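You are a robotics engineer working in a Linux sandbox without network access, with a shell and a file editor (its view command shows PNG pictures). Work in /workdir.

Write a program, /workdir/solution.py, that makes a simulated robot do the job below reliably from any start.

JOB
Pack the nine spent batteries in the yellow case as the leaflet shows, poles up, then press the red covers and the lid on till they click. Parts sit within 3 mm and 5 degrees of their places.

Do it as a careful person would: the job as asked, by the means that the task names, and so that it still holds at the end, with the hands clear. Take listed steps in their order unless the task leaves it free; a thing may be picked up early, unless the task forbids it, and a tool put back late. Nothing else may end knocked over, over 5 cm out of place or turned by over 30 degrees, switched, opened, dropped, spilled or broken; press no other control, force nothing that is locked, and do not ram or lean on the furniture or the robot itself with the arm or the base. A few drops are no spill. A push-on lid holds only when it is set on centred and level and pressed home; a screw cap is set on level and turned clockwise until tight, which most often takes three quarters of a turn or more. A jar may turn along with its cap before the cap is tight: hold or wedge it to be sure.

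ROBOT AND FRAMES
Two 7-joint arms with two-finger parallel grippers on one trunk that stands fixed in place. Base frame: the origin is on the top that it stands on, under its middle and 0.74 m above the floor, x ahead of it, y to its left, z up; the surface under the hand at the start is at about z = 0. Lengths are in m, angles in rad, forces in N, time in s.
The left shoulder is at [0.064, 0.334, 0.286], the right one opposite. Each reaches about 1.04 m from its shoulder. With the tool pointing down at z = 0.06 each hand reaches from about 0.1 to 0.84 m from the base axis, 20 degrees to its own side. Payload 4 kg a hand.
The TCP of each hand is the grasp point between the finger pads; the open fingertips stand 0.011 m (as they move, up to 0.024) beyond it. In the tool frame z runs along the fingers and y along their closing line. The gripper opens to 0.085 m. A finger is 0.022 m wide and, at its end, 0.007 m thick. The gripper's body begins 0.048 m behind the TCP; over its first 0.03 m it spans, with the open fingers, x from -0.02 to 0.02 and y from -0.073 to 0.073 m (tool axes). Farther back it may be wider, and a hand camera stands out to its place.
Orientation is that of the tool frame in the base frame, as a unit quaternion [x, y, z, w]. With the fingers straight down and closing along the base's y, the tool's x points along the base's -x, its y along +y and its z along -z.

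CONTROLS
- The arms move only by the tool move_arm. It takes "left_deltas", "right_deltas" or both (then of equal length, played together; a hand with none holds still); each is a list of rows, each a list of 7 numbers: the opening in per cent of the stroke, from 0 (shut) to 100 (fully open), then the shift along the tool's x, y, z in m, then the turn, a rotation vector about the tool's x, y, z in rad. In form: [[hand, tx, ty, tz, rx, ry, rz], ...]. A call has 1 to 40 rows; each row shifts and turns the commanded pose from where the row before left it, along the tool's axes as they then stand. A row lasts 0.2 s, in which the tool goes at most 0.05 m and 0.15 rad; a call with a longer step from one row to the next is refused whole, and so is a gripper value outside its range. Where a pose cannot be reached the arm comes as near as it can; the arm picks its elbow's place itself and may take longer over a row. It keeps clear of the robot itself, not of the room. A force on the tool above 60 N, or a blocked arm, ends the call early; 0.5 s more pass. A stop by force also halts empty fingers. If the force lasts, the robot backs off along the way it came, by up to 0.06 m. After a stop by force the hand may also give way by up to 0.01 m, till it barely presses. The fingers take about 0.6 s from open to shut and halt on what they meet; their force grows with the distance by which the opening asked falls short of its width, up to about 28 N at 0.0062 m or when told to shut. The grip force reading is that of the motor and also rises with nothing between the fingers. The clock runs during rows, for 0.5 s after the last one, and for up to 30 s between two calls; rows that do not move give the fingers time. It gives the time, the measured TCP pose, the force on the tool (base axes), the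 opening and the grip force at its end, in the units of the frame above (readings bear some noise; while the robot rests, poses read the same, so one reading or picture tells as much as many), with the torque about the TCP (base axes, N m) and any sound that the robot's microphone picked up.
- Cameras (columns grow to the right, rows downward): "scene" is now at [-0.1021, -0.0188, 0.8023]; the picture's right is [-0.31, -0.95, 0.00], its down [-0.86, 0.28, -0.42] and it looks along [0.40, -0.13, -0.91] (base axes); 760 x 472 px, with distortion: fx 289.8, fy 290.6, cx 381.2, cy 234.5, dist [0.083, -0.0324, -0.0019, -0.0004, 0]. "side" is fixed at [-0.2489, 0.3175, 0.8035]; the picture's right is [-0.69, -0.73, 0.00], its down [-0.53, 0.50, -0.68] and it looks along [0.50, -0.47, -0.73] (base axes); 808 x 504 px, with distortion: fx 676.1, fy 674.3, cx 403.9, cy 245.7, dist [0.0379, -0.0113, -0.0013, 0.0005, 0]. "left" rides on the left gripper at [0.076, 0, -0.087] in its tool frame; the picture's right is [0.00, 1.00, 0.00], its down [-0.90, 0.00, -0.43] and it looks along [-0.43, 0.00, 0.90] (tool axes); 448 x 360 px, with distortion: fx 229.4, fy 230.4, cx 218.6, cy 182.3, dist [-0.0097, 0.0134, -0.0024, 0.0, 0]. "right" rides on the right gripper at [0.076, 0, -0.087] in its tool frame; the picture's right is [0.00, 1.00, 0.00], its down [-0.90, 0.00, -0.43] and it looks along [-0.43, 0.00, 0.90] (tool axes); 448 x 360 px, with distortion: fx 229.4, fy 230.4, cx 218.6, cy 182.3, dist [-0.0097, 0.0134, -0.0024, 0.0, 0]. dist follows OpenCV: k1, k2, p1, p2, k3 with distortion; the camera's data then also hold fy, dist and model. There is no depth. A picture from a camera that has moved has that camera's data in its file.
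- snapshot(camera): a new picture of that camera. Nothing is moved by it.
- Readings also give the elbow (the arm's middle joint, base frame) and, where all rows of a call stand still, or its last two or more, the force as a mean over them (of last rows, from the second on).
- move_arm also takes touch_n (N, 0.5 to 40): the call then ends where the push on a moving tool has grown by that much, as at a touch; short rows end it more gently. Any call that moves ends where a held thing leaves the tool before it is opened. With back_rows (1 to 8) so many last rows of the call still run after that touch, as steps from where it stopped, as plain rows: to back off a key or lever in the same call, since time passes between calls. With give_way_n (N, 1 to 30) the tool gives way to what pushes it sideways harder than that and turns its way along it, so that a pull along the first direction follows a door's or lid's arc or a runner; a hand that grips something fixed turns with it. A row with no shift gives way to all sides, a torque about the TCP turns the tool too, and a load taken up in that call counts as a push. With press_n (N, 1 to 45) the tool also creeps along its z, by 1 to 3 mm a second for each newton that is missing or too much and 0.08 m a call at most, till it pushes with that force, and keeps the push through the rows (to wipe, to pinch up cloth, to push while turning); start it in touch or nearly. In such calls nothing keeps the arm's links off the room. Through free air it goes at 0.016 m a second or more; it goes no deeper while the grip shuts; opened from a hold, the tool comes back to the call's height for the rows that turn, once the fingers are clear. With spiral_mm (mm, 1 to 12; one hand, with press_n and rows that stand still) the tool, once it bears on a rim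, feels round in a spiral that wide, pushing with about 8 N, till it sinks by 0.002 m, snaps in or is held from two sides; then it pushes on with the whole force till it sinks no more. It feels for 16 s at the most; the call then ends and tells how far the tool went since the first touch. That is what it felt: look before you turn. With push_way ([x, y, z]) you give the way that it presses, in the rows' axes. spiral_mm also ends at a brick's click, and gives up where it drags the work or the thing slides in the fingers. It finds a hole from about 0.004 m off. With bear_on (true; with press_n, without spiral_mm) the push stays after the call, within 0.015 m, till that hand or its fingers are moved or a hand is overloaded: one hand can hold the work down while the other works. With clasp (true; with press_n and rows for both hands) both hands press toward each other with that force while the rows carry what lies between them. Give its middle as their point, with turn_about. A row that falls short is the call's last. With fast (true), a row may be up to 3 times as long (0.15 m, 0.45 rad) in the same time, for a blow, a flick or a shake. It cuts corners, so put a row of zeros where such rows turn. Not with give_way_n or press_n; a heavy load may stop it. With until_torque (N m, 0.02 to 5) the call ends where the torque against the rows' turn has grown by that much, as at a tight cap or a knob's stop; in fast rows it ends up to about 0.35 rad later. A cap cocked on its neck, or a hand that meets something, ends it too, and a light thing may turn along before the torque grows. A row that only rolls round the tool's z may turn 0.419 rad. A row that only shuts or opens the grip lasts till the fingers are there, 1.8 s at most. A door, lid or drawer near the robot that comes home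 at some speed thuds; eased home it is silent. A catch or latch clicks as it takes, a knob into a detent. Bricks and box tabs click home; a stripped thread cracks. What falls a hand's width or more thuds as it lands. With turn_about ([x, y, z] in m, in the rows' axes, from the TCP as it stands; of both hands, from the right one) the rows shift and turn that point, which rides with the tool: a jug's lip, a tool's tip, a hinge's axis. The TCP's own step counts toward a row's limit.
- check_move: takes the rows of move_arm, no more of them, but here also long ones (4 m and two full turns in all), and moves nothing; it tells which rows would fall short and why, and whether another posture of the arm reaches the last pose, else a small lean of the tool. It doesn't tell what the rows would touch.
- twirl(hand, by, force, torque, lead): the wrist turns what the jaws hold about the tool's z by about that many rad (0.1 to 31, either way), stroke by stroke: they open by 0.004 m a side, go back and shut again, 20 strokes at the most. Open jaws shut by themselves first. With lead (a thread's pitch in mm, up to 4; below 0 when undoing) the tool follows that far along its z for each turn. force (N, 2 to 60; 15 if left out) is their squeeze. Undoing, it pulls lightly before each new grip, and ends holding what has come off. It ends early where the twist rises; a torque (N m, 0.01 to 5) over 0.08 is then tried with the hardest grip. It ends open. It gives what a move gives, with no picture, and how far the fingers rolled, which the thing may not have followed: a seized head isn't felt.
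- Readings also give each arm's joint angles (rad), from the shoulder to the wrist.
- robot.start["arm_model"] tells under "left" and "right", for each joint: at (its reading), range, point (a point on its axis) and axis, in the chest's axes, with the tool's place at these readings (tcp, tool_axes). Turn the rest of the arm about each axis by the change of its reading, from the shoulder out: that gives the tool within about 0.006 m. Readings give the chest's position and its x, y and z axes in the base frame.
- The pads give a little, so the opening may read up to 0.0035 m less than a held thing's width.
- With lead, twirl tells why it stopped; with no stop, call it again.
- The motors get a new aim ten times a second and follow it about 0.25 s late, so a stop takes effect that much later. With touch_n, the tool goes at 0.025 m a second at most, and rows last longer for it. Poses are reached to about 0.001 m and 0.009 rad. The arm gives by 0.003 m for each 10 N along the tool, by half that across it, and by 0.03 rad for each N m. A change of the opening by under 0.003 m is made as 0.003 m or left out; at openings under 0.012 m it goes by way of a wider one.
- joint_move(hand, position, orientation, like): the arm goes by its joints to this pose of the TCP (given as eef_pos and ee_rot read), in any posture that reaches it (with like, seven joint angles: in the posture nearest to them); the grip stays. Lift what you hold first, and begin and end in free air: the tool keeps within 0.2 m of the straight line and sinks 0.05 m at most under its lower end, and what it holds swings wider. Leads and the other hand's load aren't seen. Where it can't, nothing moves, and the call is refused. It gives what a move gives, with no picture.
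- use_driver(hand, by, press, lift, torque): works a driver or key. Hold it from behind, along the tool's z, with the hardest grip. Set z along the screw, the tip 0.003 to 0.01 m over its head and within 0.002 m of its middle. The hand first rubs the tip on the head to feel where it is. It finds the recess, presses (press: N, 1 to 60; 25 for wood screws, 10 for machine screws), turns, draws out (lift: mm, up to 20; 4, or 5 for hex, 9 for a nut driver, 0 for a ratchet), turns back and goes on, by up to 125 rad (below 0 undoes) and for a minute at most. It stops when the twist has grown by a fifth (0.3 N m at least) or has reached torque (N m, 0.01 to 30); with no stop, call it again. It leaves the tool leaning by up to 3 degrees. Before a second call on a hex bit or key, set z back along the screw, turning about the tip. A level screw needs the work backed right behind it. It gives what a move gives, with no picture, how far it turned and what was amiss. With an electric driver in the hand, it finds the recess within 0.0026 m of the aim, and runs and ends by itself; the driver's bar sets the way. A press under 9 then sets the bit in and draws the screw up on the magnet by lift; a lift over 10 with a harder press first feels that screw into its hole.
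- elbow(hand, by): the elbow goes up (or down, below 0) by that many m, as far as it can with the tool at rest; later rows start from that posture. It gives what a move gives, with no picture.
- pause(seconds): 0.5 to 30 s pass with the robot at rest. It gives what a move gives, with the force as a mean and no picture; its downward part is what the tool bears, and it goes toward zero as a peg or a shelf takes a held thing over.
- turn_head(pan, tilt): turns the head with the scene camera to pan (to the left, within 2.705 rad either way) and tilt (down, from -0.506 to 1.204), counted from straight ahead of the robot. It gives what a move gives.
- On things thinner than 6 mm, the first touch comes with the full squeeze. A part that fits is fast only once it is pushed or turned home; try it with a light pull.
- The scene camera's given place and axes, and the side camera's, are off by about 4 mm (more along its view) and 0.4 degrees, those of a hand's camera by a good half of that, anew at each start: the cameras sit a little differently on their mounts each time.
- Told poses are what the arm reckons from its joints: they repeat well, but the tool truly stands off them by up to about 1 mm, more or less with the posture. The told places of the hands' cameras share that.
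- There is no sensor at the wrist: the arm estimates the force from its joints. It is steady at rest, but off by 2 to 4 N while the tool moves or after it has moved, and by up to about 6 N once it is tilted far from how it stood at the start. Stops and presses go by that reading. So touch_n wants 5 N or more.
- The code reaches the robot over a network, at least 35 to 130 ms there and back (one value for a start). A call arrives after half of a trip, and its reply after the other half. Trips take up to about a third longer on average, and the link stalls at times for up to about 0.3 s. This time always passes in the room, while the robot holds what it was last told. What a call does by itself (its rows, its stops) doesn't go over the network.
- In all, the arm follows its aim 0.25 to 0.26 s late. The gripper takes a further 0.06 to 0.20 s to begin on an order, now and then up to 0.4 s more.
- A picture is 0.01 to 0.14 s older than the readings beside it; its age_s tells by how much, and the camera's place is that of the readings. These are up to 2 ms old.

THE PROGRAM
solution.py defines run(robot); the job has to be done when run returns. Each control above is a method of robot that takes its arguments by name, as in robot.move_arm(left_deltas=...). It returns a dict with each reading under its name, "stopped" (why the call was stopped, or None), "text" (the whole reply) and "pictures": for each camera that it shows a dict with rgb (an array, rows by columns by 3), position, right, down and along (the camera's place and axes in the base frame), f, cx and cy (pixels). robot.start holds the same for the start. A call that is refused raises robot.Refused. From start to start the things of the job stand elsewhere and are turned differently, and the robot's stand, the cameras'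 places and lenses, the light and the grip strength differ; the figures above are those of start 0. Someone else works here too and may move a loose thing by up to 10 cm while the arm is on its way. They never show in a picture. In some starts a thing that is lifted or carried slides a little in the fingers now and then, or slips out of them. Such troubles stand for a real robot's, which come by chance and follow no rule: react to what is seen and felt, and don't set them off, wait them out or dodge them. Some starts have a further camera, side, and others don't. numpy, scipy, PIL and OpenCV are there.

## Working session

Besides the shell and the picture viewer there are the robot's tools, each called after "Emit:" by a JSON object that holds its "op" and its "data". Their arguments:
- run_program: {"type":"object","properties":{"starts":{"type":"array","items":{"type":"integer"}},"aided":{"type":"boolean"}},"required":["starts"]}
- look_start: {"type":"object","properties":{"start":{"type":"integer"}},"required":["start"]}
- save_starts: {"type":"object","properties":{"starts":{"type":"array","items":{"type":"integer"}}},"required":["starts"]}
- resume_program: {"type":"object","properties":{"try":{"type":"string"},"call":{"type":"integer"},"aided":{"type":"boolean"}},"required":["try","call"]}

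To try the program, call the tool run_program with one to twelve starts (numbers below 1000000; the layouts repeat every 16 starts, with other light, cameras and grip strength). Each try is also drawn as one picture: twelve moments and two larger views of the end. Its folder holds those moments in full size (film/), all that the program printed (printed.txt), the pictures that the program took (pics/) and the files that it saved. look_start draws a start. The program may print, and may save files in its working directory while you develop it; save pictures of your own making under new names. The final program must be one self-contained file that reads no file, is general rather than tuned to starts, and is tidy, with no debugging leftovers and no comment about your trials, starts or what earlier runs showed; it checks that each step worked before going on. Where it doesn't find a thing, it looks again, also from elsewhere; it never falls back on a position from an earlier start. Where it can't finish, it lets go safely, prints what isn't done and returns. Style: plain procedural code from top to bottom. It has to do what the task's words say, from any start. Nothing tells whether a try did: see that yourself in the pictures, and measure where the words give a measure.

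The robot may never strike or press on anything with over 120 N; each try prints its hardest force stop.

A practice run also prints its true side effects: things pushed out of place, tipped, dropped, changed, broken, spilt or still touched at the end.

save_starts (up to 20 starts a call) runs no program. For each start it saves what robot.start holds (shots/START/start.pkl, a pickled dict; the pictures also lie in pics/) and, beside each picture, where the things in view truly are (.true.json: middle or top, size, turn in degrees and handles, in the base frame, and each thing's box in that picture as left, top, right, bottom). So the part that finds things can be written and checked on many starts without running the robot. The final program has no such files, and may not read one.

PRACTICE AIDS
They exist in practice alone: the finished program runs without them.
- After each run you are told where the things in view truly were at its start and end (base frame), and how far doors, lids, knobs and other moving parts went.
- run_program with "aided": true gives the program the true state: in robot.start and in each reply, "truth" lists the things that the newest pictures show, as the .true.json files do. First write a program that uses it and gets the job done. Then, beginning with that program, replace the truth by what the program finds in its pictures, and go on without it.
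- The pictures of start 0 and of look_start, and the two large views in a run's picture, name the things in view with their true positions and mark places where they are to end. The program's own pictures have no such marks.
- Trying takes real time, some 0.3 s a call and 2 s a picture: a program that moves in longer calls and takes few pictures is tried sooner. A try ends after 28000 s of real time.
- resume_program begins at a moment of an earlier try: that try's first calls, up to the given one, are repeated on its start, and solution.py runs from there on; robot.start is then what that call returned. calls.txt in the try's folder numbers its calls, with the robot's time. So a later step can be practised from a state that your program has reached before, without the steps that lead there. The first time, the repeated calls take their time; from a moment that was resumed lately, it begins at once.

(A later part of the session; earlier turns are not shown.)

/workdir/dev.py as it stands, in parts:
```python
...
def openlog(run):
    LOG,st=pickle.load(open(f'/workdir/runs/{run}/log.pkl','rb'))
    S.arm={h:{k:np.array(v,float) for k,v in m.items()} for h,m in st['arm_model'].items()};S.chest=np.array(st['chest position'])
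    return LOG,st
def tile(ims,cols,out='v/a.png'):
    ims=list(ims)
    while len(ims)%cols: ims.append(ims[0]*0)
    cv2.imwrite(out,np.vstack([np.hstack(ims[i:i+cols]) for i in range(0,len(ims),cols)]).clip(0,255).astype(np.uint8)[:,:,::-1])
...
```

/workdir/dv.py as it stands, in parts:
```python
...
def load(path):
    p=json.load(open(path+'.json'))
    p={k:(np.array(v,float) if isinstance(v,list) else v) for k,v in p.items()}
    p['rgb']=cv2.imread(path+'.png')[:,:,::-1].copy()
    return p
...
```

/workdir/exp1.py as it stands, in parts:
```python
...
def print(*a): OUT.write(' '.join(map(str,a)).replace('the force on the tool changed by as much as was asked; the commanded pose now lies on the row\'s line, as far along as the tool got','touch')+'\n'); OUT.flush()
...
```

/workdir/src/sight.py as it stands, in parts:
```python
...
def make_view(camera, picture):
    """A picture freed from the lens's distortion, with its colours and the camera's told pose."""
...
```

```bash
cd /workdir; cat src/sight.py src/find.py
```

```text
# ---------------------------------------------------------------- pictures

def ramp(values, low, high):
    return np.clip((values - low) / (high - low), 0, 1)


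def blurred(image, sigma):
    return cv2.GaussianBlur(image, (0, 0), sigma)


def colour_maps(rgb):
    """How much each pixel looks like each colour, judged against the wood of the table."""
    soft = blurred(rgb, 0.7) + 6
    r, b, light = np.log(soft[..., 0] / soft[..., 1]), np.log(soft[..., 2] / soft[..., 1]), soft.mean(2)
    brown = (r > 0.1) & (r < 0.5) & (b < -0.17) & (b > -0.6)
    if brown.mean() > 0.02:
        r, b = r - np.median(r[brown]) + 0.27, b - np.median(b[brown]) - 0.34
    wood = ramp(np.hypot(r - 0.27, b + 0.34), 0.25, 0.15)
    level = np.median(light[brown]) if brown.any() else np.median(light)
    sums = blurred(cv2.resize(np.dstack([wood * light, wood]), None, fx=0.125, fy=0.125, interpolation=cv2.INTER_AREA), 3)
    shade = light / cv2.resize((sums[..., 0] + 0.01 * level) / (sums[..., 1] + 0.01), light.shape[::-1])
    grey = ramp(np.hypot(r, b - 0.03), 0.32, 0.18)
    disc = cv2.getStructuringElement(cv2.MORPH_ELLIPSE, (19, 19))
    return {'wood': wood, 'red': ramp(r, 0.5, 0.75) * ramp(b, -0.55, -0.35),
            'yellow': ramp(b, -0.55, -0.75) * ramp(r, -0.1, 0.05) * ramp(r, 0.6, 0.45),
            'blue': ramp(b - 0.5 * r, 0.15, 0.3), 'green': ramp(-r - 0.3 * b, 0.12, 0.3) * ramp(b, -0.1, -0.3),
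            'silver': grey * ramp(shade, 0.6, 0.9), 'white': grey * ramp(shade, 1.3, 1.7),
            'slate': grey * ramp(shade, 1.1, 0.8), 'dark': ramp(shade, 0.95, 0.7),
            'spot': grey * ramp(light / cv2.morphologyEx(light, cv2.MORPH_OPEN, disc), 1.25, 1.7),
            'hole': ramp(cv2.morphologyEx(light, cv2.MORPH_CLOSE, np.ones((61, 61), np.uint8)) / light, 1.2, 1.6)}


def make_view(camera, picture):
    """A picture freed from the lens's distortion, with its colours and the camera's told pose."""
    lens = np.array([[picture['f'], 0, picture['cx']], [0, picture.get('fy', picture['f']), picture['cy']], [0, 0, 1]], float)
    size = picture['rgb'].shape[1::-1]
    u, v = cv2.initUndistortRectifyMap(lens, np.array(picture.get('dist', np.zeros(5)), float), None, lens, size, cv2.CV_32FC1)
    rgb = cv2.remap(picture['rgb'], u, v, cv2.INTER_CUBIC, borderMode=cv2.BORDER_REPLICATE).astype(np.float32)
    axes = Rotation.from_matrix(np.stack([picture['right'], picture['down'], picture['along']], 1)).as_matrix()
    view = SimpleNamespace(camera=camera, lens=lens, rgb=rgb, colour=colour_maps(rgb), told=(np.array(picture['position'], float), axes),
                           framed=(u > 1) & (v > 1) & (u < size[0] - 2) & (v < size[1] - 2))
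    set_mount(view)
    return view


def set_mount(view):
    """Corrects the told pose of the camera by what is known of its mount."""
    place, axes = view.told
    error = S.mount[view.camera]
    view.place, view.axes = place + axes @ error[:3], axes @ Rotation.from_rotvec(error[3:]).as_matrix()


def project(view, points):
    local = (points - view.place) @ view.axes
    return local[..., :2] / np.maximum(local[..., 2:], 0.001) * np.diag(view.lens)[:2] + view.lens[:2, 2]


def at_height(view, pixels, height):
    """Where the rays through pixels meet a level plane."""
    flat = (np.asarray(pixels) - view.lens[:2, 2]) / np.diag(view.lens)[:2]
    rays = flat @ view.axes[:, :2].T + view.axes[:, 2]
    return view.place + rays * (height - view.place[2]) / np.minimum(rays[..., 2:], -0.001)


def sample(image, pixels):
    """The image's values at rows of pixels; zero outside it."""
    grid = np.clip(pixels, -9, 9999).astype(np.float32).reshape(-1, pixels.shape[-2], 2)
    return cv2.remap(image.astype(np.float32, copy=False), grid, None, cv2.INTER_LINEAR).reshape(pixels.shape[:-1] + image.shape[2:])


def paint(mask, view, points):
    """Marks the outline of those points that lie before the camera."""
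    ahead = points[(points - view.place) @ view.axes[:, 2] > 0.02]
    if len(ahead) > 2:
        cv2.fillConvexPoly(mask, cv2.convexHull(np.round(project(view, ahead)).astype(np.int32)), 1)


def paint_solids(mask, view, solids):
    round_about = np.array([turn_z(angle)[:, 0] for angle in np.arange(12) * np.pi / 6])
    lattice = np.array(list(product((-1, 1), np.linspace(-1, 1, 5), np.linspace(-1, 1, 5))))
    for solid in solids:
        points = (lattice[:, None] * solid[3:6] + solid[6] * round_about).reshape(-1, 3)
        paint(mask, view, points @ solid[7:].reshape(3, 3).T + solid[:3])
    return mask


def paint_hand(mask, view, place, axes, opening):
    balls = hand_balls(opening)
    centres = place + balls[:, :3] @ axes.T
    for pixel, depth, radius in zip(project(view, centres), (centres - view.place) @ view.axes[:, 2], balls[:, 3]):
        if depth > radius + 0.008:
            cv2.circle(mask, tuple(np.round(pixel).astype(int).tolist()), int(view.lens[0, 0] * radius / depth) + 5, 1, -1)
    return mask


def hide_robot(view):
    """Notes where the robot and the leaflets stand in the picture."""
    arms = [solid for hand in HANDS if hand != view.camera for solid in arm_solids(hand)]
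    view.hidden = paint_solids((~view.framed).astype(np.uint8), view, trunk_solids() + arms + S.leaflets)
    if view.camera in HANDS:
        paint_hand(view.hidden, view, *tool_pose(view.camera), S.now[view.camera + '_width'])


# ---------------------------------------------------------------- what the things look like

def circle(radius, x=0.0, y=0.0, corners=24):
    angles = np.arange(corners) * 2 * np.pi / corners
    return np.c_[x + radius * np.cos(angles), y + radius * np.sin(angles)]


def rectangle(half_x, half_y, x=0.0, y=0.0):
    return np.array([(1, 1), (-1, 1), (-1, -1), (1, -1)]) * [half_x, half_y] + [x, y]


def level_face(outline, z, colour):
    return np.c_[outline, np.full(len(outline), z)], colour


def drum(outline, levels, bands, bottom, top):
    """The faces of an upright body: corners and colour of each. A band's colours take turns round it."""
    rings = [level_face(outline, z, None)[0] for z in levels]
    return [(rings[0][::-1], bottom), (rings[-1], top)] + [
        (np.array([low[i - 1], low[i], high[i], high[i - 1]]), colours[i % len(colours)])
        for low, high, colours in zip(rings, rings[1:], bands) for i in range(len(outline))]


def faces_of(kind):
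    x, y, z = HALF[kind]
    if kind in CELLS:
        return drum(circle(x), [-z, 0.53 * z, z - 0.0015], [[KEY_COLOUR[kind]], ['silver']], 'silver', 'silver')
    if kind == 'block':
        return (drum(rectangle(x, y), [-z, -0.012, z - 0.003], [['dark', 'yellow'], ['dark']], 'slate', 'slate')
                + [level_face(circle(0.0035, side * 0.0064, 0, 8), z - 0.0005, 'spot') for side in (-1, 1)])
    if kind == 'cover':
        return drum(rectangle(x, y), [-z, z], [['red']], 'red', 'red')
    if kind == 'lid':
        return drum(rectangle(0.035, 0.008), [z - 0.02, z], [['yellow']], 'yellow', 'yellow')
    top = MOUTH['block'] - z
    return ([level_face(rectangle(0.1135, 0.0535), top, 'slate')] + drum(rectangle(x, y), [-z, 0], [['yellow']], None, None)[2:]
            + [level_face(circle(HALF[cell][0] + 0.001, *place), top, 'hole') for cell in CELLS for place in PLACES[cell]]
            + [level_face(rectangle(0.0138, 0.0093, *place), top, 'hole') for place in PLACES['block']])


def make_model(kind):
    """Points along the edges of a thing's faces and points on them, in its own frame, with their colours."""
    faces = [(corners, colour, np.cross(corners, np.roll(corners, -1, 0)).sum(0) / 2) for corners, colour in faces_of(kind)]
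    across = {(*end, *start): face for face in faces for start, end in zip(face[0], np.roll(face[0], -1, 0))}
    spacing = 0.005 if kind == 'case' else 0.002
    weights = np.array([np.linalg.norm(area) * {'spot': 6, 'hole': 2}.get(colour, 1) for _, colour, area in faces])
    rng, edges, patches = np.random.default_rng(0), [], []
    for (corners, colour, area), count in zip(faces, np.ceil(140 * weights / weights.sum()).astype(int)):
        for start, end in zip(corners, np.roll(corners, -1, 0)):
            neighbour = across.get((*start, *end))
            beyond = neighbour[2] if neighbour and neighbour[1] == colour else -area
            steps = int(np.ceil(np.linalg.norm(end - start) / spacing))
            if kind != 'case' or colour != 'yellow':
                edges += [(start + (i + 0.5) / steps * (end - start), (end - start) / steps, unit(area), beyond, colour) for i in range(steps)]
        for along, out in zip((np.arange(count) + rng.random()) / count * len(corners), rng.uniform(0.1, 0.8, count) ** 0.5):
            rim = corners[int(along) - 1] + along % 1 * (corners[int(along)] - corners[int(along) - 1])
            patches.append((corners.mean(0) + out * (rim - corners.mean(0)), unit(area), colour))
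    return SimpleNamespace(edges=[np.array(column) for column in zip(*edges)], patches=[np.array(column) for column in zip(*patches)])


def colour_at(view, colours, pixels):
    """How well the picture shows each row's colour at that row's pixels."""
    shown = np.zeros(pixels.shape[:-1], np.float32)
    for colour in set(colours):
        shown[colours == colour] = sample(view.colour[colour], pixels[colours == colour])
    return shown


def colour_match(view, kind, places, axes, hidden):
    """For each pose, how well the picture's colours fit a thing there, and how much of it is in sight."""
    points, normals, colours = S.models[kind].patches
    eyes = np.einsum('mi,mij->mj', view.place - places, axes)
    weights = np.maximum(unit(eyes[None] - points[:, None]) @ normals[:, :, None], 0)[..., 0]
    pixels = project(view, (points @ axes.transpose(0, 2, 1) + places[:, None]).transpose(1, 0, 2))
    seen = weights * sample(1 - hidden, pixels)
    return (seen * colour_at(view, colours, pixels)).sum(0) / (seen.sum(0) + 0.05 * weights.sum(0)), seen.sum(0) / weights.sum(0)


# ---------------------------------------------------------------- fitting edges

def twists(pivot, shifts, turns):
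    """Rows of shift and turn about the base frame's origin, for shifts along and turns about the given axes."""
    return np.array([(*shift, 0, 0, 0) for shift in shifts] + [(*np.cross(pivot, turn), *turn) for turn in turns])


def twist_thing(thing, twist):
    thing.place = thing.place + twist[:3] + np.cross(twist[3:], thing.place)
    thing.axes = Rotation.from_rotvec(twist[3:]).as_matrix() @ thing.axes


def edge_profiles(view, thing, freedoms, reach, hidden):
    """For each edge point in sight: how much of an edge lies at each half pixel across it, and how each freedom moves it."""
    points, tangents, normals, beyond, colours = S.models[thing.kind].edges
    eyes = unit((view.place - thing.place) @ thing.axes - points)
    points, tangents = points @ thing.axes.T + thing.place, tangents @ thing.axes.T
    pixels = project(view, points)
    along = project(view, points + tangents) - pixels
    used = ((eyes * normals).sum(1) > 0) & ((eyes * beyond).sum(1) <= 0) & (sample(1 - hidden, pixels) > 0.9)
    if used.sum() < 8:
        return np.zeros((0, 4 * reach + 1)), np.zeros((0, len(freedoms))), np.zeros(0)
    points, pixels, along, colours = points[used], pixels[used], along[used], colours[used]
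    outward = unit(along)[:, ::-1] * [-1, 1]
    grid = pixels[:, None] + np.arange(-2 * reach - 3, 2 * reach + 4)[:, None] / 2 * outward[:, None]
    rgb = sum(sample(view.rgb, grid + side * unit(along)[:, None]) for side in (-0.8, 0, 0.8)) / 3
    step = rgb[:, 4:-2] + rgb[:, 5:-1] - rgb[:, 2:-4] - rgb[:, 1:-5]
    contrast = np.linalg.norm(step - 0.5 * step.mean(2, keepdims=True), axis=2) / (rgb.mean((1, 2))[:, None] + 20)
    shown = colour_at(view, colours, grid)
    gate = cv2.blur(shown[:, :-6] * (1 - 0.7 * shown[:, 6:]), (3, 1))
    moved = points + 1e-5 * (freedoms[:, None, :3] + np.cross(freedoms[:, None, 3:], points))
    slopes = ((project(view, moved) - pixels) * outward).sum(2).T * 1e5
    return np.minimum(1.5 * gate, 1) * contrast / (contrast + 0.12), slopes, np.minimum(np.linalg.norm(along, axis=1), 3) / 3


def best_step(profiles, slopes, weights, spread):
    """The step within about spread that lays the model's edges best on the picture's, and the mean edge found then."""
    middle, rows = profiles.shape[1] // 2, np.arange(len(profiles))
    padded = np.pad(profiles, ((0, 0), (1, 1)))

    def found(steps):
        return padded[rows, np.clip(np.round(2 * steps @ slopes.T).astype(int) + middle + 1, 0, 2 * middle + 2)] @ weights

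    rng = np.random.default_rng(0)
    best = np.zeros((1, len(spread)))
    for scale in (1, 0.7, 0.5, 0.3, 0.2, 0.1):
        tries = np.vstack([best, best[rng.integers(len(best), size=300)] + scale * spread * rng.normal(size=(300, len(spread)))])
        best = tries[np.argsort(0.3 * ((tries / spread) ** 2).sum(1) - found(tries))[:8]]
    step, offsets = best[0], np.arange(-middle, middle + 1) / 2
    for _ in range(6):
        near = profiles ** 6 * np.exp(-0.5 * (offsets - (slopes @ step)[:, None]) ** 2 / 1.2 ** 2) + 1e-12
        peak = near @ offsets / near.sum(1)
        trust = weights * near.max(1) ** (1 / 3) / (1 + ((peak - slopes @ step) / 0.6) ** 2) / 0.7 ** 2
        step = np.linalg.solve(slopes.T * trust @ slopes + np.diag(spread ** -2.0), slopes.T @ (trust * peak))
    return step, found(step[None])[0] / (weights.sum() + 2)


def fit(view, thing, freedoms, spread, hidden, reaches=(6, 3)):
    """Moves a thing within its freedoms till its edges lie on the picture's; tells how well they do."""
    match = 0.0
    for reach in reaches:
        profiles, slopes, weights = edge_profiles(view, thing, freedoms, reach, hidden)
        if not len(profiles):
            return 0.0
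        step, match = best_step(profiles, slopes, weights, np.array(spread))
        twist_thing(thing, step @ freedoms)
    return match


def on_table(thing):
    """The freedoms of a thing that rests on a level top."""
    return twists(thing.place, np.eye(3)[:2], np.eye(3)[2:])


def calibrate(views):
    """Fits the case and the mounts of the hands' cameras to all the views at once."""
    spread = np.array([0.006, 0.006, 0.02] + ([0.003] * 3 + [0.005] * 3) * 2)
    for reach in (10, 5, 3, 3):
        measured = []
        for view in views:
            set_mount(view)
            freedoms = np.zeros((15, 6))
            freedoms[:3] = on_table(S.case)
            freedoms[3 + 6 * HANDS.index(view.camera):][:6] = -twists(view.place, view.axes.T, view.axes.T)
            measured.append(edge_profiles(view, S.case, freedoms, reach, view.hidden))
        step, match = best_step(*map(np.concatenate, zip(*measured)), spread)
        twist_thing(S.case, step[:3] @ on_table(S.case))
        for hand, change in zip(HANDS, step[3:].reshape(2, 6)):
            S.mount[hand] = S.mount[hand] + change
    return match
# ---------------------------------------------------------------- finding things

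def rests(kind):
    """The ways in which a thing can rest on a level top, upright first."""
    tips = [np.eye(3), turn_y(np.pi), turn_y(np.pi / 2), turn_y(np.pi / 2) @ turn_z(np.pi / 2)]
    return tips[:1 if kind in ('case', 'lid') else 3 if kind in CELLS else 4]


def blobs(view, kind, hidden):
    """The middle pixels of the patches that have a thing's colour and about its size."""
    mask = cv2.morphologyEx(((view.colour[KEY_COLOUR[kind]] > 0.5) & (hidden == 0)).astype(np.uint8), cv2.MORPH_OPEN, np.ones((2, 2), np.uint8))
    _, _, stats, middles = cv2.connectedComponentsWithStats(mask)
    distance = np.linalg.norm(at_height(view, middles[1:], HALF[kind][2]) - view.place, axis=1)
    area = stats[1:, 4] * (distance / view.lens[0, 0]) ** 2
    least, most = (0.004, 0.06) if kind == 'case' else (0.00004, 0.004)
    return middles[1:][(area > least) & (area < most) & (stats[1:, 4] > 10) & (distance < (SIGHT if view.camera in HANDS else 1.5))]


def judge(view, thing, hidden, spread=(0.003, 0.003, 0.08)):
    """Fits a resting thing to the picture and notes how well its edges and its colours agree with it."""
    edges = fit(view, thing, on_table(thing), spread, hidden)
    colours, sight = colour_match(view, thing.kind, thing.place[None], thing.axes[None], hidden)
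    thing.match, thing.sight = edges * colours[0], sight[0]
    thing.dev = edges, colours[0]
    return thing.match


def locate(view, kind, pixel, rest, floor, hidden):
    """The thing that best explains a patch, resting in the given way."""
    height = floor + half_height(kind, rest)
    place, yaw = at_height(view, pixel, height + (0.0325 if kind == 'lid' else 0)) * [1, 1, 0] + [0, 0, height], 0.0
    turns = np.zeros(1) if kind in CELLS and abs(rest[2, 2]) > 0.5 else np.arange(-12, 12) * np.pi / 12
    for step in np.array([1, 0.4]) * (0.02 if kind == 'case' else 0.007):
        tries = np.array(list(product(step * np.arange(-2, 3), step * np.arange(-2, 3), yaw + turns)))
        places, axes = place + tries * [1, 1, 0], Rotation.from_rotvec(tries * [0, 0, 1]).as_matrix() @ rest
        colours, sight = colour_match(view, kind, places, axes, hidden)
        best = np.argmax(colours * (sight + 1))
        place, yaw, turns = places[best], tries[best, 2], turns[abs(turns) < 0.6] / 3
    thing = make_thing(kind, place, axes[best])
    judge(view, thing, hidden)
    return thing
```

```bash
cd /workdir; cat exp1.py dev.py t3.py t4.py
```

```text
import pickle,sys,time,json
for f in ('head','kin','plan','motion'): exec(open(f'/workdir/src/{f}.py').read())
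np.set_printoptions(precision=4,suppress=True,linewidth=200)
NAMES={'large round battery':'large cell','medium round battery':'medium cell','block battery':'block','pole cover':'cover','battery case lid':'lid','battery case':'case'}
PARK=np.array([0,-0.15,0,0.8,0,1.4,0.])
LOG=[]
OUT=open('out.txt','w')
def print(*a): OUT.write(' '.join(map(str,a)).replace('the force on the tool changed by as much as was asked; the commanded pose now lies on the row\'s line, as far along as the tool got','touch')+'\n'); OUT.flush()
class Spy:
    def __init__(s,r): s.r=r; s.start=r.start; s.Refused=r.Refused; s.n=0
    def __getattr__(s,name):
        def call(**k):
            s.n+=1
            try: r=getattr(s.r,name)(**k)
            except s.r.Refused as e: print('REFUSED',name,e); raise
            if name!='snapshot':
                h=k.get('hand') or ('left' if 'left_deltas' in k else 'right')
                extra={a:v for a,v in r.items() if not a.startswith(('left','right','chest','head','stopped')) and a not in('text','pictures','truth','time_s','stopped')}
                if S.verbose or r['stopped'] or extra: print(s.n,r['time_s'],name,h[0],r[h+'_eef_pos'],'F',r[h+'_force'],'w',r[h+'_width'],r[h+'_gripper_force'],r['stopped'] or '',extra or '')
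            return r
        return call
def leaflet(x,y):
    return prism(np.array([x,y,0.133])+turn_y(-0.94)@[0,0,-0.1],[0.164,0.21,0.1],0,turn_y(-0.94))
def snap(cam,tag=''):
    r=S.robot.snapshot(camera=cam); T=r['truth']; T=T['things'] if isinstance(T,dict) else T
    LOG.append((cam,tag,r['pictures'][cam],{k:v for k,v in S.now.items() if k not in('pictures','truth')},T)); return T
def near(T,kind,p):
    c=[t for t in T if NAMES.get(t['name'])==kind]
    return min(c,key=lambda t:np.linalg.norm(np.array(t['centre'])-p)) if c else None
def begin(robot):
    S.robot=Spy(robot); S.now=st=robot.start; S.verbose=False
    if 'arm_model' not in st: st=pickle.load(open('/workdir/shots/0/start.pkl','rb'))
    S.arm={h:{k:np.array(v,float) for k,v in m.items()} for h,m in st['arm_model'].items()};S.chest=np.array(st['chest position'])
    S.opening={h:STROKE for h in HANDS}; S.working='left'
def world(T):
    seen={(t['name'],tuple(t['centre'])):t for t in T}; T=list(seen.values())
    S.things=[make_thing(NAMES[t['name']],t['centre'],turn_z(np.radians(t['yaw']))) for t in T if t['name'] in NAMES]
    S.case=[t for t in S.things if t.kind=='case'][0]
    for t in S.things: t.place[2]=HALF[t.kind][2]
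    L=[t['centre'] for t in T if 'leaflet' in t['name']] or [[.627,-.455] if S.case.place[1]<-.4 else [.577,-.285]]
    x,y=L[0][:2]
    S.room=[prism([0,y-0.367-1,1],[3,1,2]),prism([x+0.14+1,0,1],[1,3,2]),leaflet(x,y),leaflet(x+.01,y+0.52),prism([1.13,y+0.45+1,0],[1,1,0.21])]
def park(h):
    if np.abs(joints(h)-PARK).max()>.1: assert travel(h,PARK,hand_balls(S.opening[h]),obstacles())
def save(): pickle.dump((LOG,{k:v for k,v in S.robot.start.items() if k!='pictures'}),open('log.pkl','wb'))
def upd(th,t): th.place[:2]=t['centre'][:2]; th.axes=turn_z(np.radians(t['yaw']))
def fetch(th,slot,leans=[[0],[-12,12],[-24,24,-36,36]],only=None):
    now=S.now; S.now=dict(now); 
    for h in HANDS: S.now[h+'_joint angles']=PARK
    pl=plan_transfers(th,home_poses(th.kind,slot),leans,True); S.now=now
    pl=[p for p in pl if only is None or only(p)]
    if not pl: return None
    p=pl[0];h=p.hand; park(other(h)); S.working=h
    set_opening(h,p.way.width+PICK_SPARE[th.kind])
    if not travel(h,p.take.q,hand_balls(S.opening[h]),obstacles()): return None
    move(h,p.take.place+p.take.out,p.take.axes); t=near(snap(h,'hover '+th.kind),th.kind,th.place)
    if np.linalg.norm(t['centre'][:2]-th.place[:2])>.003: print('MOVED at hover',th.place,t); upd(th,t); return fetch(th,slot,leans,only)
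    move(h,p.take.place+p.take.out*.45,p.take.axes); t=near(snap(h,'near '+th.kind),th.kind,th.place)
    if np.linalg.norm(t['centre'][:2]-th.place[:2])>.003: print('MOVED at near',th.place,t); upd(th,t); move(h,p.take.place+p.take.out,p.take.axes); return fetch(th,slot,leans,only)
    move(h,p.take.place,p.take.axes,0.01); snap(h,'around '+th.kind)
    set_opening(h,0); t0=near(snap(h,'shut '+th.kind),th.kind,th.place); w=S.now[h+'_width']; p0,R0=tool_pose(h)
    shift(h,p.take.out); t1=near(snap(h,'lifted '+th.kind),th.kind,tool_pose(h)[0]); p1,R1=tool_pose(h)
    if not travel(h,p.put.q,load_balls(th.kind,p.way),obstacles([th])): print('NO PATH')
    shift(h,np.zeros(3)); t2=near(snap(h,'over '+th.kind),th.kind,tool_pose(h)[0]); p2,R2=tool_pose(h)
    print(th.kind,h,'lean',np.degrees(np.arccos(-p.take.axes[2,2])).round(),'w',w,S.now[h+'_width'],'yaw0',t0['yaw'],[ (np.round(1000*R.T@(t['centre']-q)),t['tilt']) if t else None for t,q,R in((t0,p0,R0),(t1,p1,R1),(t2,p2,R2))],'yaw',t2 and t2['yaw'])
    p.truth=t2
    return p
import pickle,json,glob,sys,time
for f in ('head','kin','plan','motion','sight','find'): exec(open(f'/workdir/src/{f}.py').read())
np.set_printoptions(precision=3,suppress=True,linewidth=200)
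NAMES={'large round battery':'large cell','medium round battery':'medium cell','block battery':'block','pole cover':'cover','battery case lid':'lid','battery case':'case'}
S.mount={c:np.zeros(6) for c in('left','right','scene')}
def openlog(run):
    LOG,st=pickle.load(open(f'/workdir/runs/{run}/log.pkl','rb'))
    S.arm={h:{k:np.array(v,float) for k,v in m.items()} for h,m in st['arm_model'].items()};S.chest=np.array(st['chest position'])
    return LOG,st
def tile(ims,cols,out='v/a.png'):
    ims=list(ims)
    while len(ims)%cols: ims.append(ims[0]*0)
    cv2.imwrite(out,np.vstack([np.hstack(ims[i:i+cols]) for i in range(0,len(ims),cols)]).clip(0,255).astype(np.uint8)[:,:,::-1])
PAL={'wood':(120,80,30),'red':(255,0,0),'yellow':(255,255,0),'blue':(0,0,255),'green':(0,255,0),'silver':(120,120,120),'white':(135,135,135),'slate':(0,60,90),'spot':(255,0,255)}
def classes(v): return sum(v.colour[k][...,None]*np.array(c) for k,c in PAL.items())
S.models={k:make_model(k) for k in HALF}; S.leaflets=[]
def tthing(t): 
    th=make_thing(NAMES[t['name']],t['centre'],turn_z(np.radians(t['yaw'])))
    if t['foot_top_z'][0]<.002: th.place[2]=HALF[th.kind][2]
    return th
def getview(e):
    S.now=e[3]; v=make_view(e[0],e[2]); hide_robot(v); v.truth=[tthing(t) for t in e[4] if t['name'] in NAMES]; v.tag=e[1]; return v
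def draw(v,things,sc=2,crop=None,mask=True):
    im=cv2.resize((255*(v.rgb/255)**.8*(1-.3*v.hidden[...,None]*mask)).astype(np.uint8),None,fx=sc,fy=sc,interpolation=cv2.INTER_CUBIC)
    for th in things:
        points, tangents, normals, beyond, colours = S.models[th.kind].edges
        eyes = unit((v.place - th.place) @ th.axes - points); u=((eyes * normals).sum(1) > 0) & ((eyes * beyond).sum(1) <= 0)
        for p in project(v,points[u]@th.axes.T+th.place): 
            if abs(p).max()<2000: cv2.circle(im,tuple(np.round(((p+.5)*sc-.5)*8).astype(int).tolist()),5,(0,255,255),-1,cv2.LINE_AA,3)
    if crop: im=im[int(crop[1]*sc):int(crop[3]*sc),int(crop[0]*sc):int(crop[2]*sc)].copy()
    cv2.putText(im,v.tag,(3,14),0,.5,(255,255,0),1)
    return im
def calib(LOG):
    S.mount={c:np.zeros(6) for c in('left','right','scene')}
    V=[]
    for h in HANDS:
        c=[e for e in LOG if e[0]==h and e[1].split()[0] in('left','hover','calib') and e[1]!='left lid' and any(t['name']=='battery case' for t in e[4])]
        V+=[getview(e) for e in c[::max(1,len(c)//8)]]
    if not V: return V,0
    S.case=[t for t in V[0].truth if t.kind=='case'][0]
    for v in V: paint_solids(v.hidden,v,[widened(s,.002) for t in v.truth if t.kind!='case' for s in solids_of(t)])
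    return V,calibrate(V)
exec(open('dev.py').read())
rows=[];t0=time.time();n=0
for run in('011_start1','011_start2','011_start3','011_start5','011_start9','011_start14'):
    LOG,st=openlog(run); calib(LOG)
    for i,e in enumerate(LOG):
        if e[0]=='scene' or e[1].split()[0] not in('hover','left'): continue
        v=getview(e); n+=1
        hid=paint_solids(v.hidden.copy(),v,[widened(s,.004) for s in solids_of(S.case)]+[widened(s,.003) for t in v.truth if t.place[2]>HALF[t.kind][2]+.002 for s in solids_of(t)])
        for kind in PLACES:
            got=[]
            for px in blobs(v,kind,hid):
                th=locate(v,kind,px,np.eye(3),0,hid)
                c=[t for t in v.truth if t.kind==kind and np.linalg.norm(t.place-th.place)<.012]
                err=np.r_[(th.place-c[0].place)[:2]*1e3,0 if kind in CELLS else (np.degrees(np.arctan2(*(c[0].axes.T@th.axes)[[1,0],0]))+90)%180-90] if c else np.full(3,np.nan)
                rows.append((run,i,kind,bool(c),th.match,*th.dev,th.sight,np.linalg.norm(th.place-v.place),*err,th)); got+=c
            for t in v.truth:
                if t.kind==kind and not any(t is g for g in got) and t.place[2]<HALF[kind][2]+.002 and np.linalg.norm(t.place-v.place)<SIGHT:
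                    cm,si=colour_match(v,kind,t.place[None],t.axes[None],hid)
                    if si[0]>.8: rows.append((run,i,kind,None,0,0,cm[0],si[0],np.linalg.norm(t.place-v.place),0,0,0,t))
print(n,time.time()-t0); pickle.dump(rows,open('v/rows.pkl','wb'))
for kind in PLACES:
    R=[r for r in rows if r[2]==kind and r[7]>.8]
    T=np.array([r[4:12] for r in R if r[3]]);F=np.array([r[4:12] for r in R if r[3] is False]).reshape(-1,8)
    print(kind,len(T),'missed',sum(r[3] is None for r in R),'match',np.percentile(T[:,0],[2,10,25,50,90]),'edge',np.percentile(T[:,1],[10,50]),'col',np.percentile(T[:,2],[10,50]),'err',np.percentile(np.hypot(T[:,5],T[:,6]),[50,90,98]),np.percentile(abs(T[:,7]),[50,90,98]),'\n   false',len(F),np.sort(F[:,0])[::-1][:12])
exec(open('dev.py').read())
rows=pickle.load(open('v/rows.pkl','rb'))
sel=[]
for kind in PLACES:
    R=[r for r in rows if r[2]==kind and r[7]>.8]
    sel+=sorted([r for r in R if r[3]],key=lambda r:r[4])[:6]+sorted([r for r in R if r[3] is False],key=lambda r:-r[4])[:3]+[r for r in R if r[3] is None][::2][:3]
ims={}
for run in sorted({r[0] for r in sel}):
    LOG,st=openlog(run); calib(LOG)
    for k,r in enumerate(sel):
        if r[0]!=run: continue
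        v=getview(LOG[r[1]]); th=r[-1]; v.tag=''
        c=project(v,th.place+[0,0,.03*(th.kind=='lid')]); w=v.lens[0,0]*(.06 if th.kind=='lid' else .04)/np.linalg.norm(th.place-v.place)*1.15
        im=draw(v,[th],3); im=cv2.resize(cv2.getRectSubPix(im,(int(6*w),int(6*w)),tuple((c*3+1).tolist())),(230,230))
        cv2.putText(im,f'{r[3]} e{r[5]:.2f} c{r[6]:.2f} d{r[8]:.2f}',(3,14),0,.5,(255,255,0),1); ims[k]=im
tile([ims[k] for k in sorted(ims)],8)
```

View /workdir/start0/pics/000_scene.png

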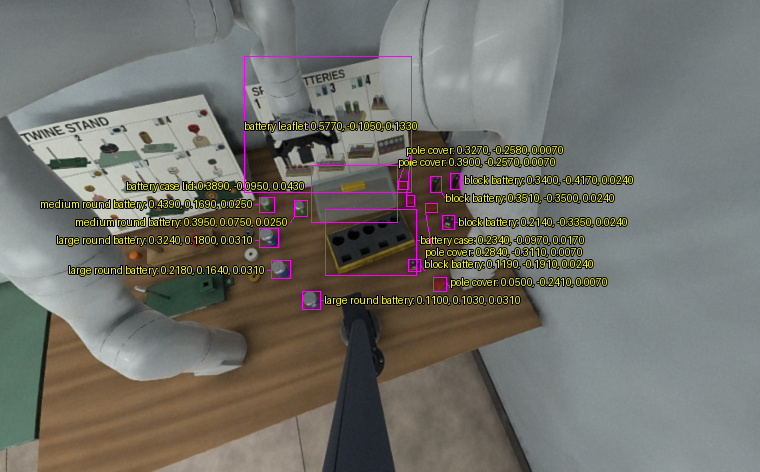

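```bash
cd /workdir; cat t1.py t2.py offl.py solution.py; ls runs runs/011_start1; python3 - <<'E'
import json,glob
T=json.load(open(glob.glob('shots/0/pics/*scene.true.json')[0]))
T=T['things'] if isinstance(T,dict) else T
for t in T: print(t)
E
```

```text
exec(open('dev.py').read())
ims=[]
X,Y=np.meshgrid(np.arange(.95,-.2,-.004),np.arange(.6,-1.,-.004),indexing='ij'); P=np.dstack([X,Y,0*X])
for run in('011_start1','011_start3','011_start14','011_start9'):
    LOG,st=openlog(run)
    for i in(0,1):
        v=make_view('scene',LOG[i][2]); px=project(v,P)
        ims+= [sample(v.rgb,px),sample(classes(v),px)]
tile(ims,4)
exec(open('dev.py').read())
for run in('011_start1','011_start2','011_start3','011_start5','011_start9','011_start14'):
    LOG,st=openlog(run); t=time.time(); V,m=calib(LOG)
    print(run,len(V),round(m,2),S.case.place*1e3,np.degrees(np.arctan2(S.case.axes[1,0],S.case.axes[0,0])).round(2),S.mount['left']*1e3,S.mount['right']*1e3,round(time.time()-t,1))
    out=[]
    for v in V:
        set_mount(v); th=make_thing('case',S.case.place,S.case.axes); m=fit(v,th,on_table(th),[.002,.002,.01],v.hidden); out.append(f"{v.camera[0]}{m:.2f}{np.round((th.place-S.case.place)[:2]*1e3,1)}")
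    print('   ',' '.join(out))
tile([draw(v,[S.case],1.3) for v in V[:9]],3)
import json,pickle,time,sys
for f in ('head','kin','plan'): exec(open(f'/workdir/src/{f}.py').read())
np.set_printoptions(precision=3,suppress=True,linewidth=200)
def other(h): return 'left' if h=='right' else 'right'
def joints(h): return S.q[h]
NAMES={'large round battery':'large cell','medium round battery':'medium cell','block battery':'block','pole cover':'cover','battery case lid':'lid','battery case':'case'}
def truth(s):
    seen={}
    for c in ['scene','side','left','right']:
        for t in json.load(open(f'/workdir/shots/{s}/pics/000_{c}.true.json'))['things']: seen[(t['name'],tuple(t['centre']))]=t
    return list(seen.values())
def leaflet(x,y):
    return prism(np.array([x,y,0.133])+turn_y(-0.94)@[0,0,-0.1],[0.164,0.21,0.1],0,turn_y(-0.94))
def setup(s,T,st):
    S.arm={h:{k:np.array(v,float) for k,v in m.items()} for h,m in st['arm_model'].items()};S.chest=np.array(st['chest position'])
    S.things=[make_thing(NAMES[t['name']],t['centre'],turn_z(np.radians(t['yaw']))) for t in T if t['name'] in NAMES]
    S.case=[t for t in S.things if t.kind=='case'][0]
    L=[t['centre'] for t in T if 'leaflet' in t['name']] or [{1:[.627,-.455],12:[.577,-.285]}[s]]
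    x,y=L[0][:2]
    S.room=[prism([0,y-0.367-1,1],[3,1,2]),prism([x+0.14+1,0,1],[1,3,2]),leaflet(x,y),leaflet(x+.01,y+0.52),prism([1.13,y+0.45+1,0],[1,1,0.21])]
    S.working='left'
def park_q(h): return np.array([0,-0.15,0,1.1,0,1.5,0.])
if __name__=='__main__':
  for s in map(int,sys.argv[1:]):
    st=pickle.load(open(f'shots/{s}/start.pkl','rb')); setup(s,truth(s),st)
    S.q={h:park_q(h) for h in HANDS}; P=dict(S.q); out=[];t0=time.time()
    for kind in PLACES:
        for slot,th in enumerate([t for t in S.things if t.kind==kind]):
            t=time.time()
            pl=plan_transfers(th,home_poses(kind,slot),[[0],[-12,12],[-24,24,-36,36]],True)
            if pl:
                p=pl[0]; path=find_path(p.hand,p.take.q,p.put.q,load_balls(kind,p.way),obstacles([th])); S.working=p.hand
                path0=find_path(p.hand,P[p.hand],p.take.q,hand_balls(p.way.width+.018),obstacles())
                out.append(f"{kind[:3]}:{p.hand[0]}{np.degrees(np.arccos(-p.take.axes[2,2])):.0f}/{p.cost:.1f}/{len(path0) if path0 else 'X'}{len(path) if path else 'X'}")
            else: out.append(f'{kind[:3]}:NONE{th.place[:2]}')
            th.place=in_case(kind,slot);th.axes=S.case.axes;th.home=slot
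    print(s,' '.join(out),round(time.time()-t0))
exec(open('/workdir/exp1.py').read())
import traceback
def run(robot):
    begin(robot)
    T=robot.start['truth']; T=T['things'] if isinstance(T,dict) else T
    world(T)
    try:
        snap('scene','start')
        for h in HANDS: park(h)
        for pan,tilt in((-.3,1.15),(-.9,1.15),(.3,1.15)):
            S.now=robot.turn_head(pan=pan,tilt=tilt); snap('scene','parked')
        for kind in PLACES:
          for slot,th in enumerate([t for t in S.things if t.kind==kind]):
            if kind=='cover' and not any(t.kind=='block' and t.home==slot for t in S.things): continue
            p=fetch(th,slot)
            if p is None: print('skip',kind); continue
            h=p.hand
            if S.now[h+'_width']<.005 or p.truth is None:
                print('LOST',p.truth); snap('scene','lost'); set_opening(h,.06); shift(h,np.array([0,0,.05])); snap(h,'lost'); continue
            up=np.array([0,0,MOUTH[kind]-SEAT[kind]+.004])
            c=near(LOG[-1][4],'case',S.case.place)
            if np.linalg.norm(c['centre'][:2]-S.case.place[:2])>.001: print('CASE MOVED',c,S.case.place)
            fix=np.r_[(np.array(c['centre'])-S.case.place)[:2]+(in_case(kind,slot)-p.truth['centre'])[:2],0]
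            move(h,p.put.place+up+fix,p.put.axes); t=near(snap(h,'mouth '+kind),kind,tool_pose(h)[0])
            q,R=tool_pose(h); print('  at mouth',np.round(1000*R.T@(t['centre']-q)),t['tilt'],np.round(1000*(t['centre']-in_case(kind,slot))))
            move(h,p.put.place+fix-[0,0,.004],p.put.axes,.005,touch_n=6); left=tool_pose(h)[0][2]-p.put.place[2]; print('  left to go',left)
            if left>.004:
                play(h,np.zeros((2,6)),press_n=10,spiral_mm=4,push_way=(p.put.axes.T@[0,0,-1.]).tolist()); print(S.now['text'][:300])
                move(h,np.r_[tool_pose(h)[0][:2],p.put.place[2]-.004],p.put.axes,.005,touch_n=8); print('  left to go',tool_pose(h)[0]-p.put.place)
            if kind in('cover','lid'): shift(h,np.array([0,0,-.015]),.003,touch_n=20 if kind=='cover' else 28)
            snap(h,'seated '+kind)
            set_opening(h,p.way.width+RELEASE_SPARE); shift(h,p.put.out); t=near(snap(h,'left '+kind),kind,in_case(kind,slot)); print('  end',np.round(1000*(t['centre']-in_case(kind,slot))),t['tilt'])
            th.place=in_case(kind,slot);th.axes=S.case.axes;th.home=slot
    except Exception: print(traceback.format_exc())
    finally: save()
runs:
002_start0
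003_start0
004_start1
005_start0
006_start0
007_start0
008_start1
009_start0
010_start0
011_start1
011_start14
011_start2
011_start3
011_start5
011_start9

runs/011_start1:
calls.txt
film
film.png
log.pkl
out.txt
pics
printed.txt
solution.py
{'name': 'battery case', 'centre': [0.234, -0.097, 0.017], 'size': [0.241, 0.121, 0.033], 'yaw': -86.0, 'tilt': 0, 'foot_top_z': [0.0, 0.033], 'box': [325, 209, 416, 275]}
{'name': 'large round battery', 'centre': [0.11, 0.103, 0.031], 'size': [0.033, 0.033, 0.061], 'yaw': -165.0, 'tilt': 0, 'foot_top_z': [0.0, 0.061], 'box': [302, 291, 320, 309]}
{'name': 'large round battery', 'centre': [0.218, 0.164, 0.031], 'size': [0.033, 0.033, 0.061], 'yaw': -66.0, 'tilt': 0, 'foot_top_z': [0.0, 0.061], 'box': [271, 260, 290, 278]}
{'name': 'large round battery', 'centre': [0.324, 0.18, 0.031], 'size': [0.033, 0.033, 0.061], 'yaw': -179.0, 'tilt': 0, 'foot_top_z': [0.0, 0.061], 'box': [259, 228, 278, 247]}
{'name': 'medium round battery', 'centre': [0.395, 0.075, 0.025], 'size': [0.026, 0.026, 0.05], 'yaw': -170.0, 'tilt': 0, 'foot_top_z': [0.0, 0.05], 'box': [294, 200, 307, 216]}
{'name': 'medium round battery', 'centre': [0.439, 0.169, 0.025], 'size': [0.026, 0.026, 0.05], 'yaw': 140.0, 'tilt': 0, 'foot_top_z': [0.0, 0.05], 'box': [259, 197, 274, 212]}
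{'name': 'block battery', 'centre': [0.119, -0.191, 0.024], 'size': [0.026, 0.017, 0.048], 'yaw': -102.0, 'tilt': 0, 'foot_top_z': [0.0, 0.048], 'box': [408, 259, 420, 271]}
{'name': 'block battery', 'centre': [0.34, -0.417, 0.024], 'size': [0.026, 0.017, 0.048], 'yaw': 126.0, 'tilt': 0, 'foot_top_z': [0.0, 0.048], 'box': [450, 173, 460, 189]}
{'name': 'block battery', 'centre': [0.214, -0.335, 0.024], 'size': [0.026, 0.017, 0.048], 'yaw': -127.0, 'tilt': 0, 'foot_top_z': [0.0, 0.048], 'box': [442, 215, 454, 229]}
{'name': 'block battery', 'centre': [0.351, -0.35, 0.024], 'size': [0.026, 0.017, 0.048], 'yaw': 132.0, 'tilt': 0, 'foot_top_z': [0.0, 0.048], 'box': [430, 176, 441, 192]}
{'name': 'pole cover', 'centre': [0.39, -0.257, 0.007], 'size': [0.031, 0.022, 0.013], 'yaw': 70.0, 'tilt': 0, 'foot_top_z': [0.0, 0.013], 'box': [398, 181, 408, 189]}
{'name': 'pole cover', 'centre': [0.05, -0.241, 0.007], 'size': [0.031, 0.022, 0.013], 'yaw': 112.0, 'tilt': 0, 'foot_top_z': [0.0, 0.013], 'box': [433, 277, 446, 291]}
{'name': 'pole cover', 'centre': [0.327, -0.258, 0.007], 'size': [0.031, 0.022, 0.013], 'yaw': -14.0, 'tilt': 0, 'foot_top_z': [0.0, 0.013], 'box': [406, 195, 414, 206]}
{'name': 'pole cover', 'centre': [0.284, -0.311, 0.007], 'size': [0.031, 0.022, 0.013], 'yaw': 80.0, 'tilt': 0, 'foot_top_z': [0.0, 0.013], 'box': [425, 203, 437, 212]}
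{'name': 'battery case lid', 'centre': [0.389, -0.095, 0.043], 'size': [0.241, 0.121, 0.085], 'yaw': -94.0, 'tilt': 0, 'foot_top_z': [0.0, 0.085], 'box': [311, 165, 397, 222]}
{'name': 'battery leaflet', 'centre': [0.577, -0.105, 0.133], 'size': [0.42, 0.193, 0.265], 'yaw': -90.0, 'tilt': 0, 'foot_top_z': [0.0, 0.265], 'box': [244, 56, 411, 192]}
```

```bash
cd /workdir; cat > t5.py <<'E'
exec(open('dev.py').read())
ims=[]
for run in('011_start1','011_start3'):
    LOG,st=openlog(run)
    for i in(1,2,3):
        v=make_view('scene',LOG[i][2]); ims.append(cv2.resize(v.rgb,None,fx=.85,fy=.85))
tile([ims[i] for i in(0,1,2,3,4,5)],3)
E
python3 t5.py; python3 t1.py 2>/dev/null; cp v/a.png v/b.png; python3 t5.py
```

```text
(no output)
```

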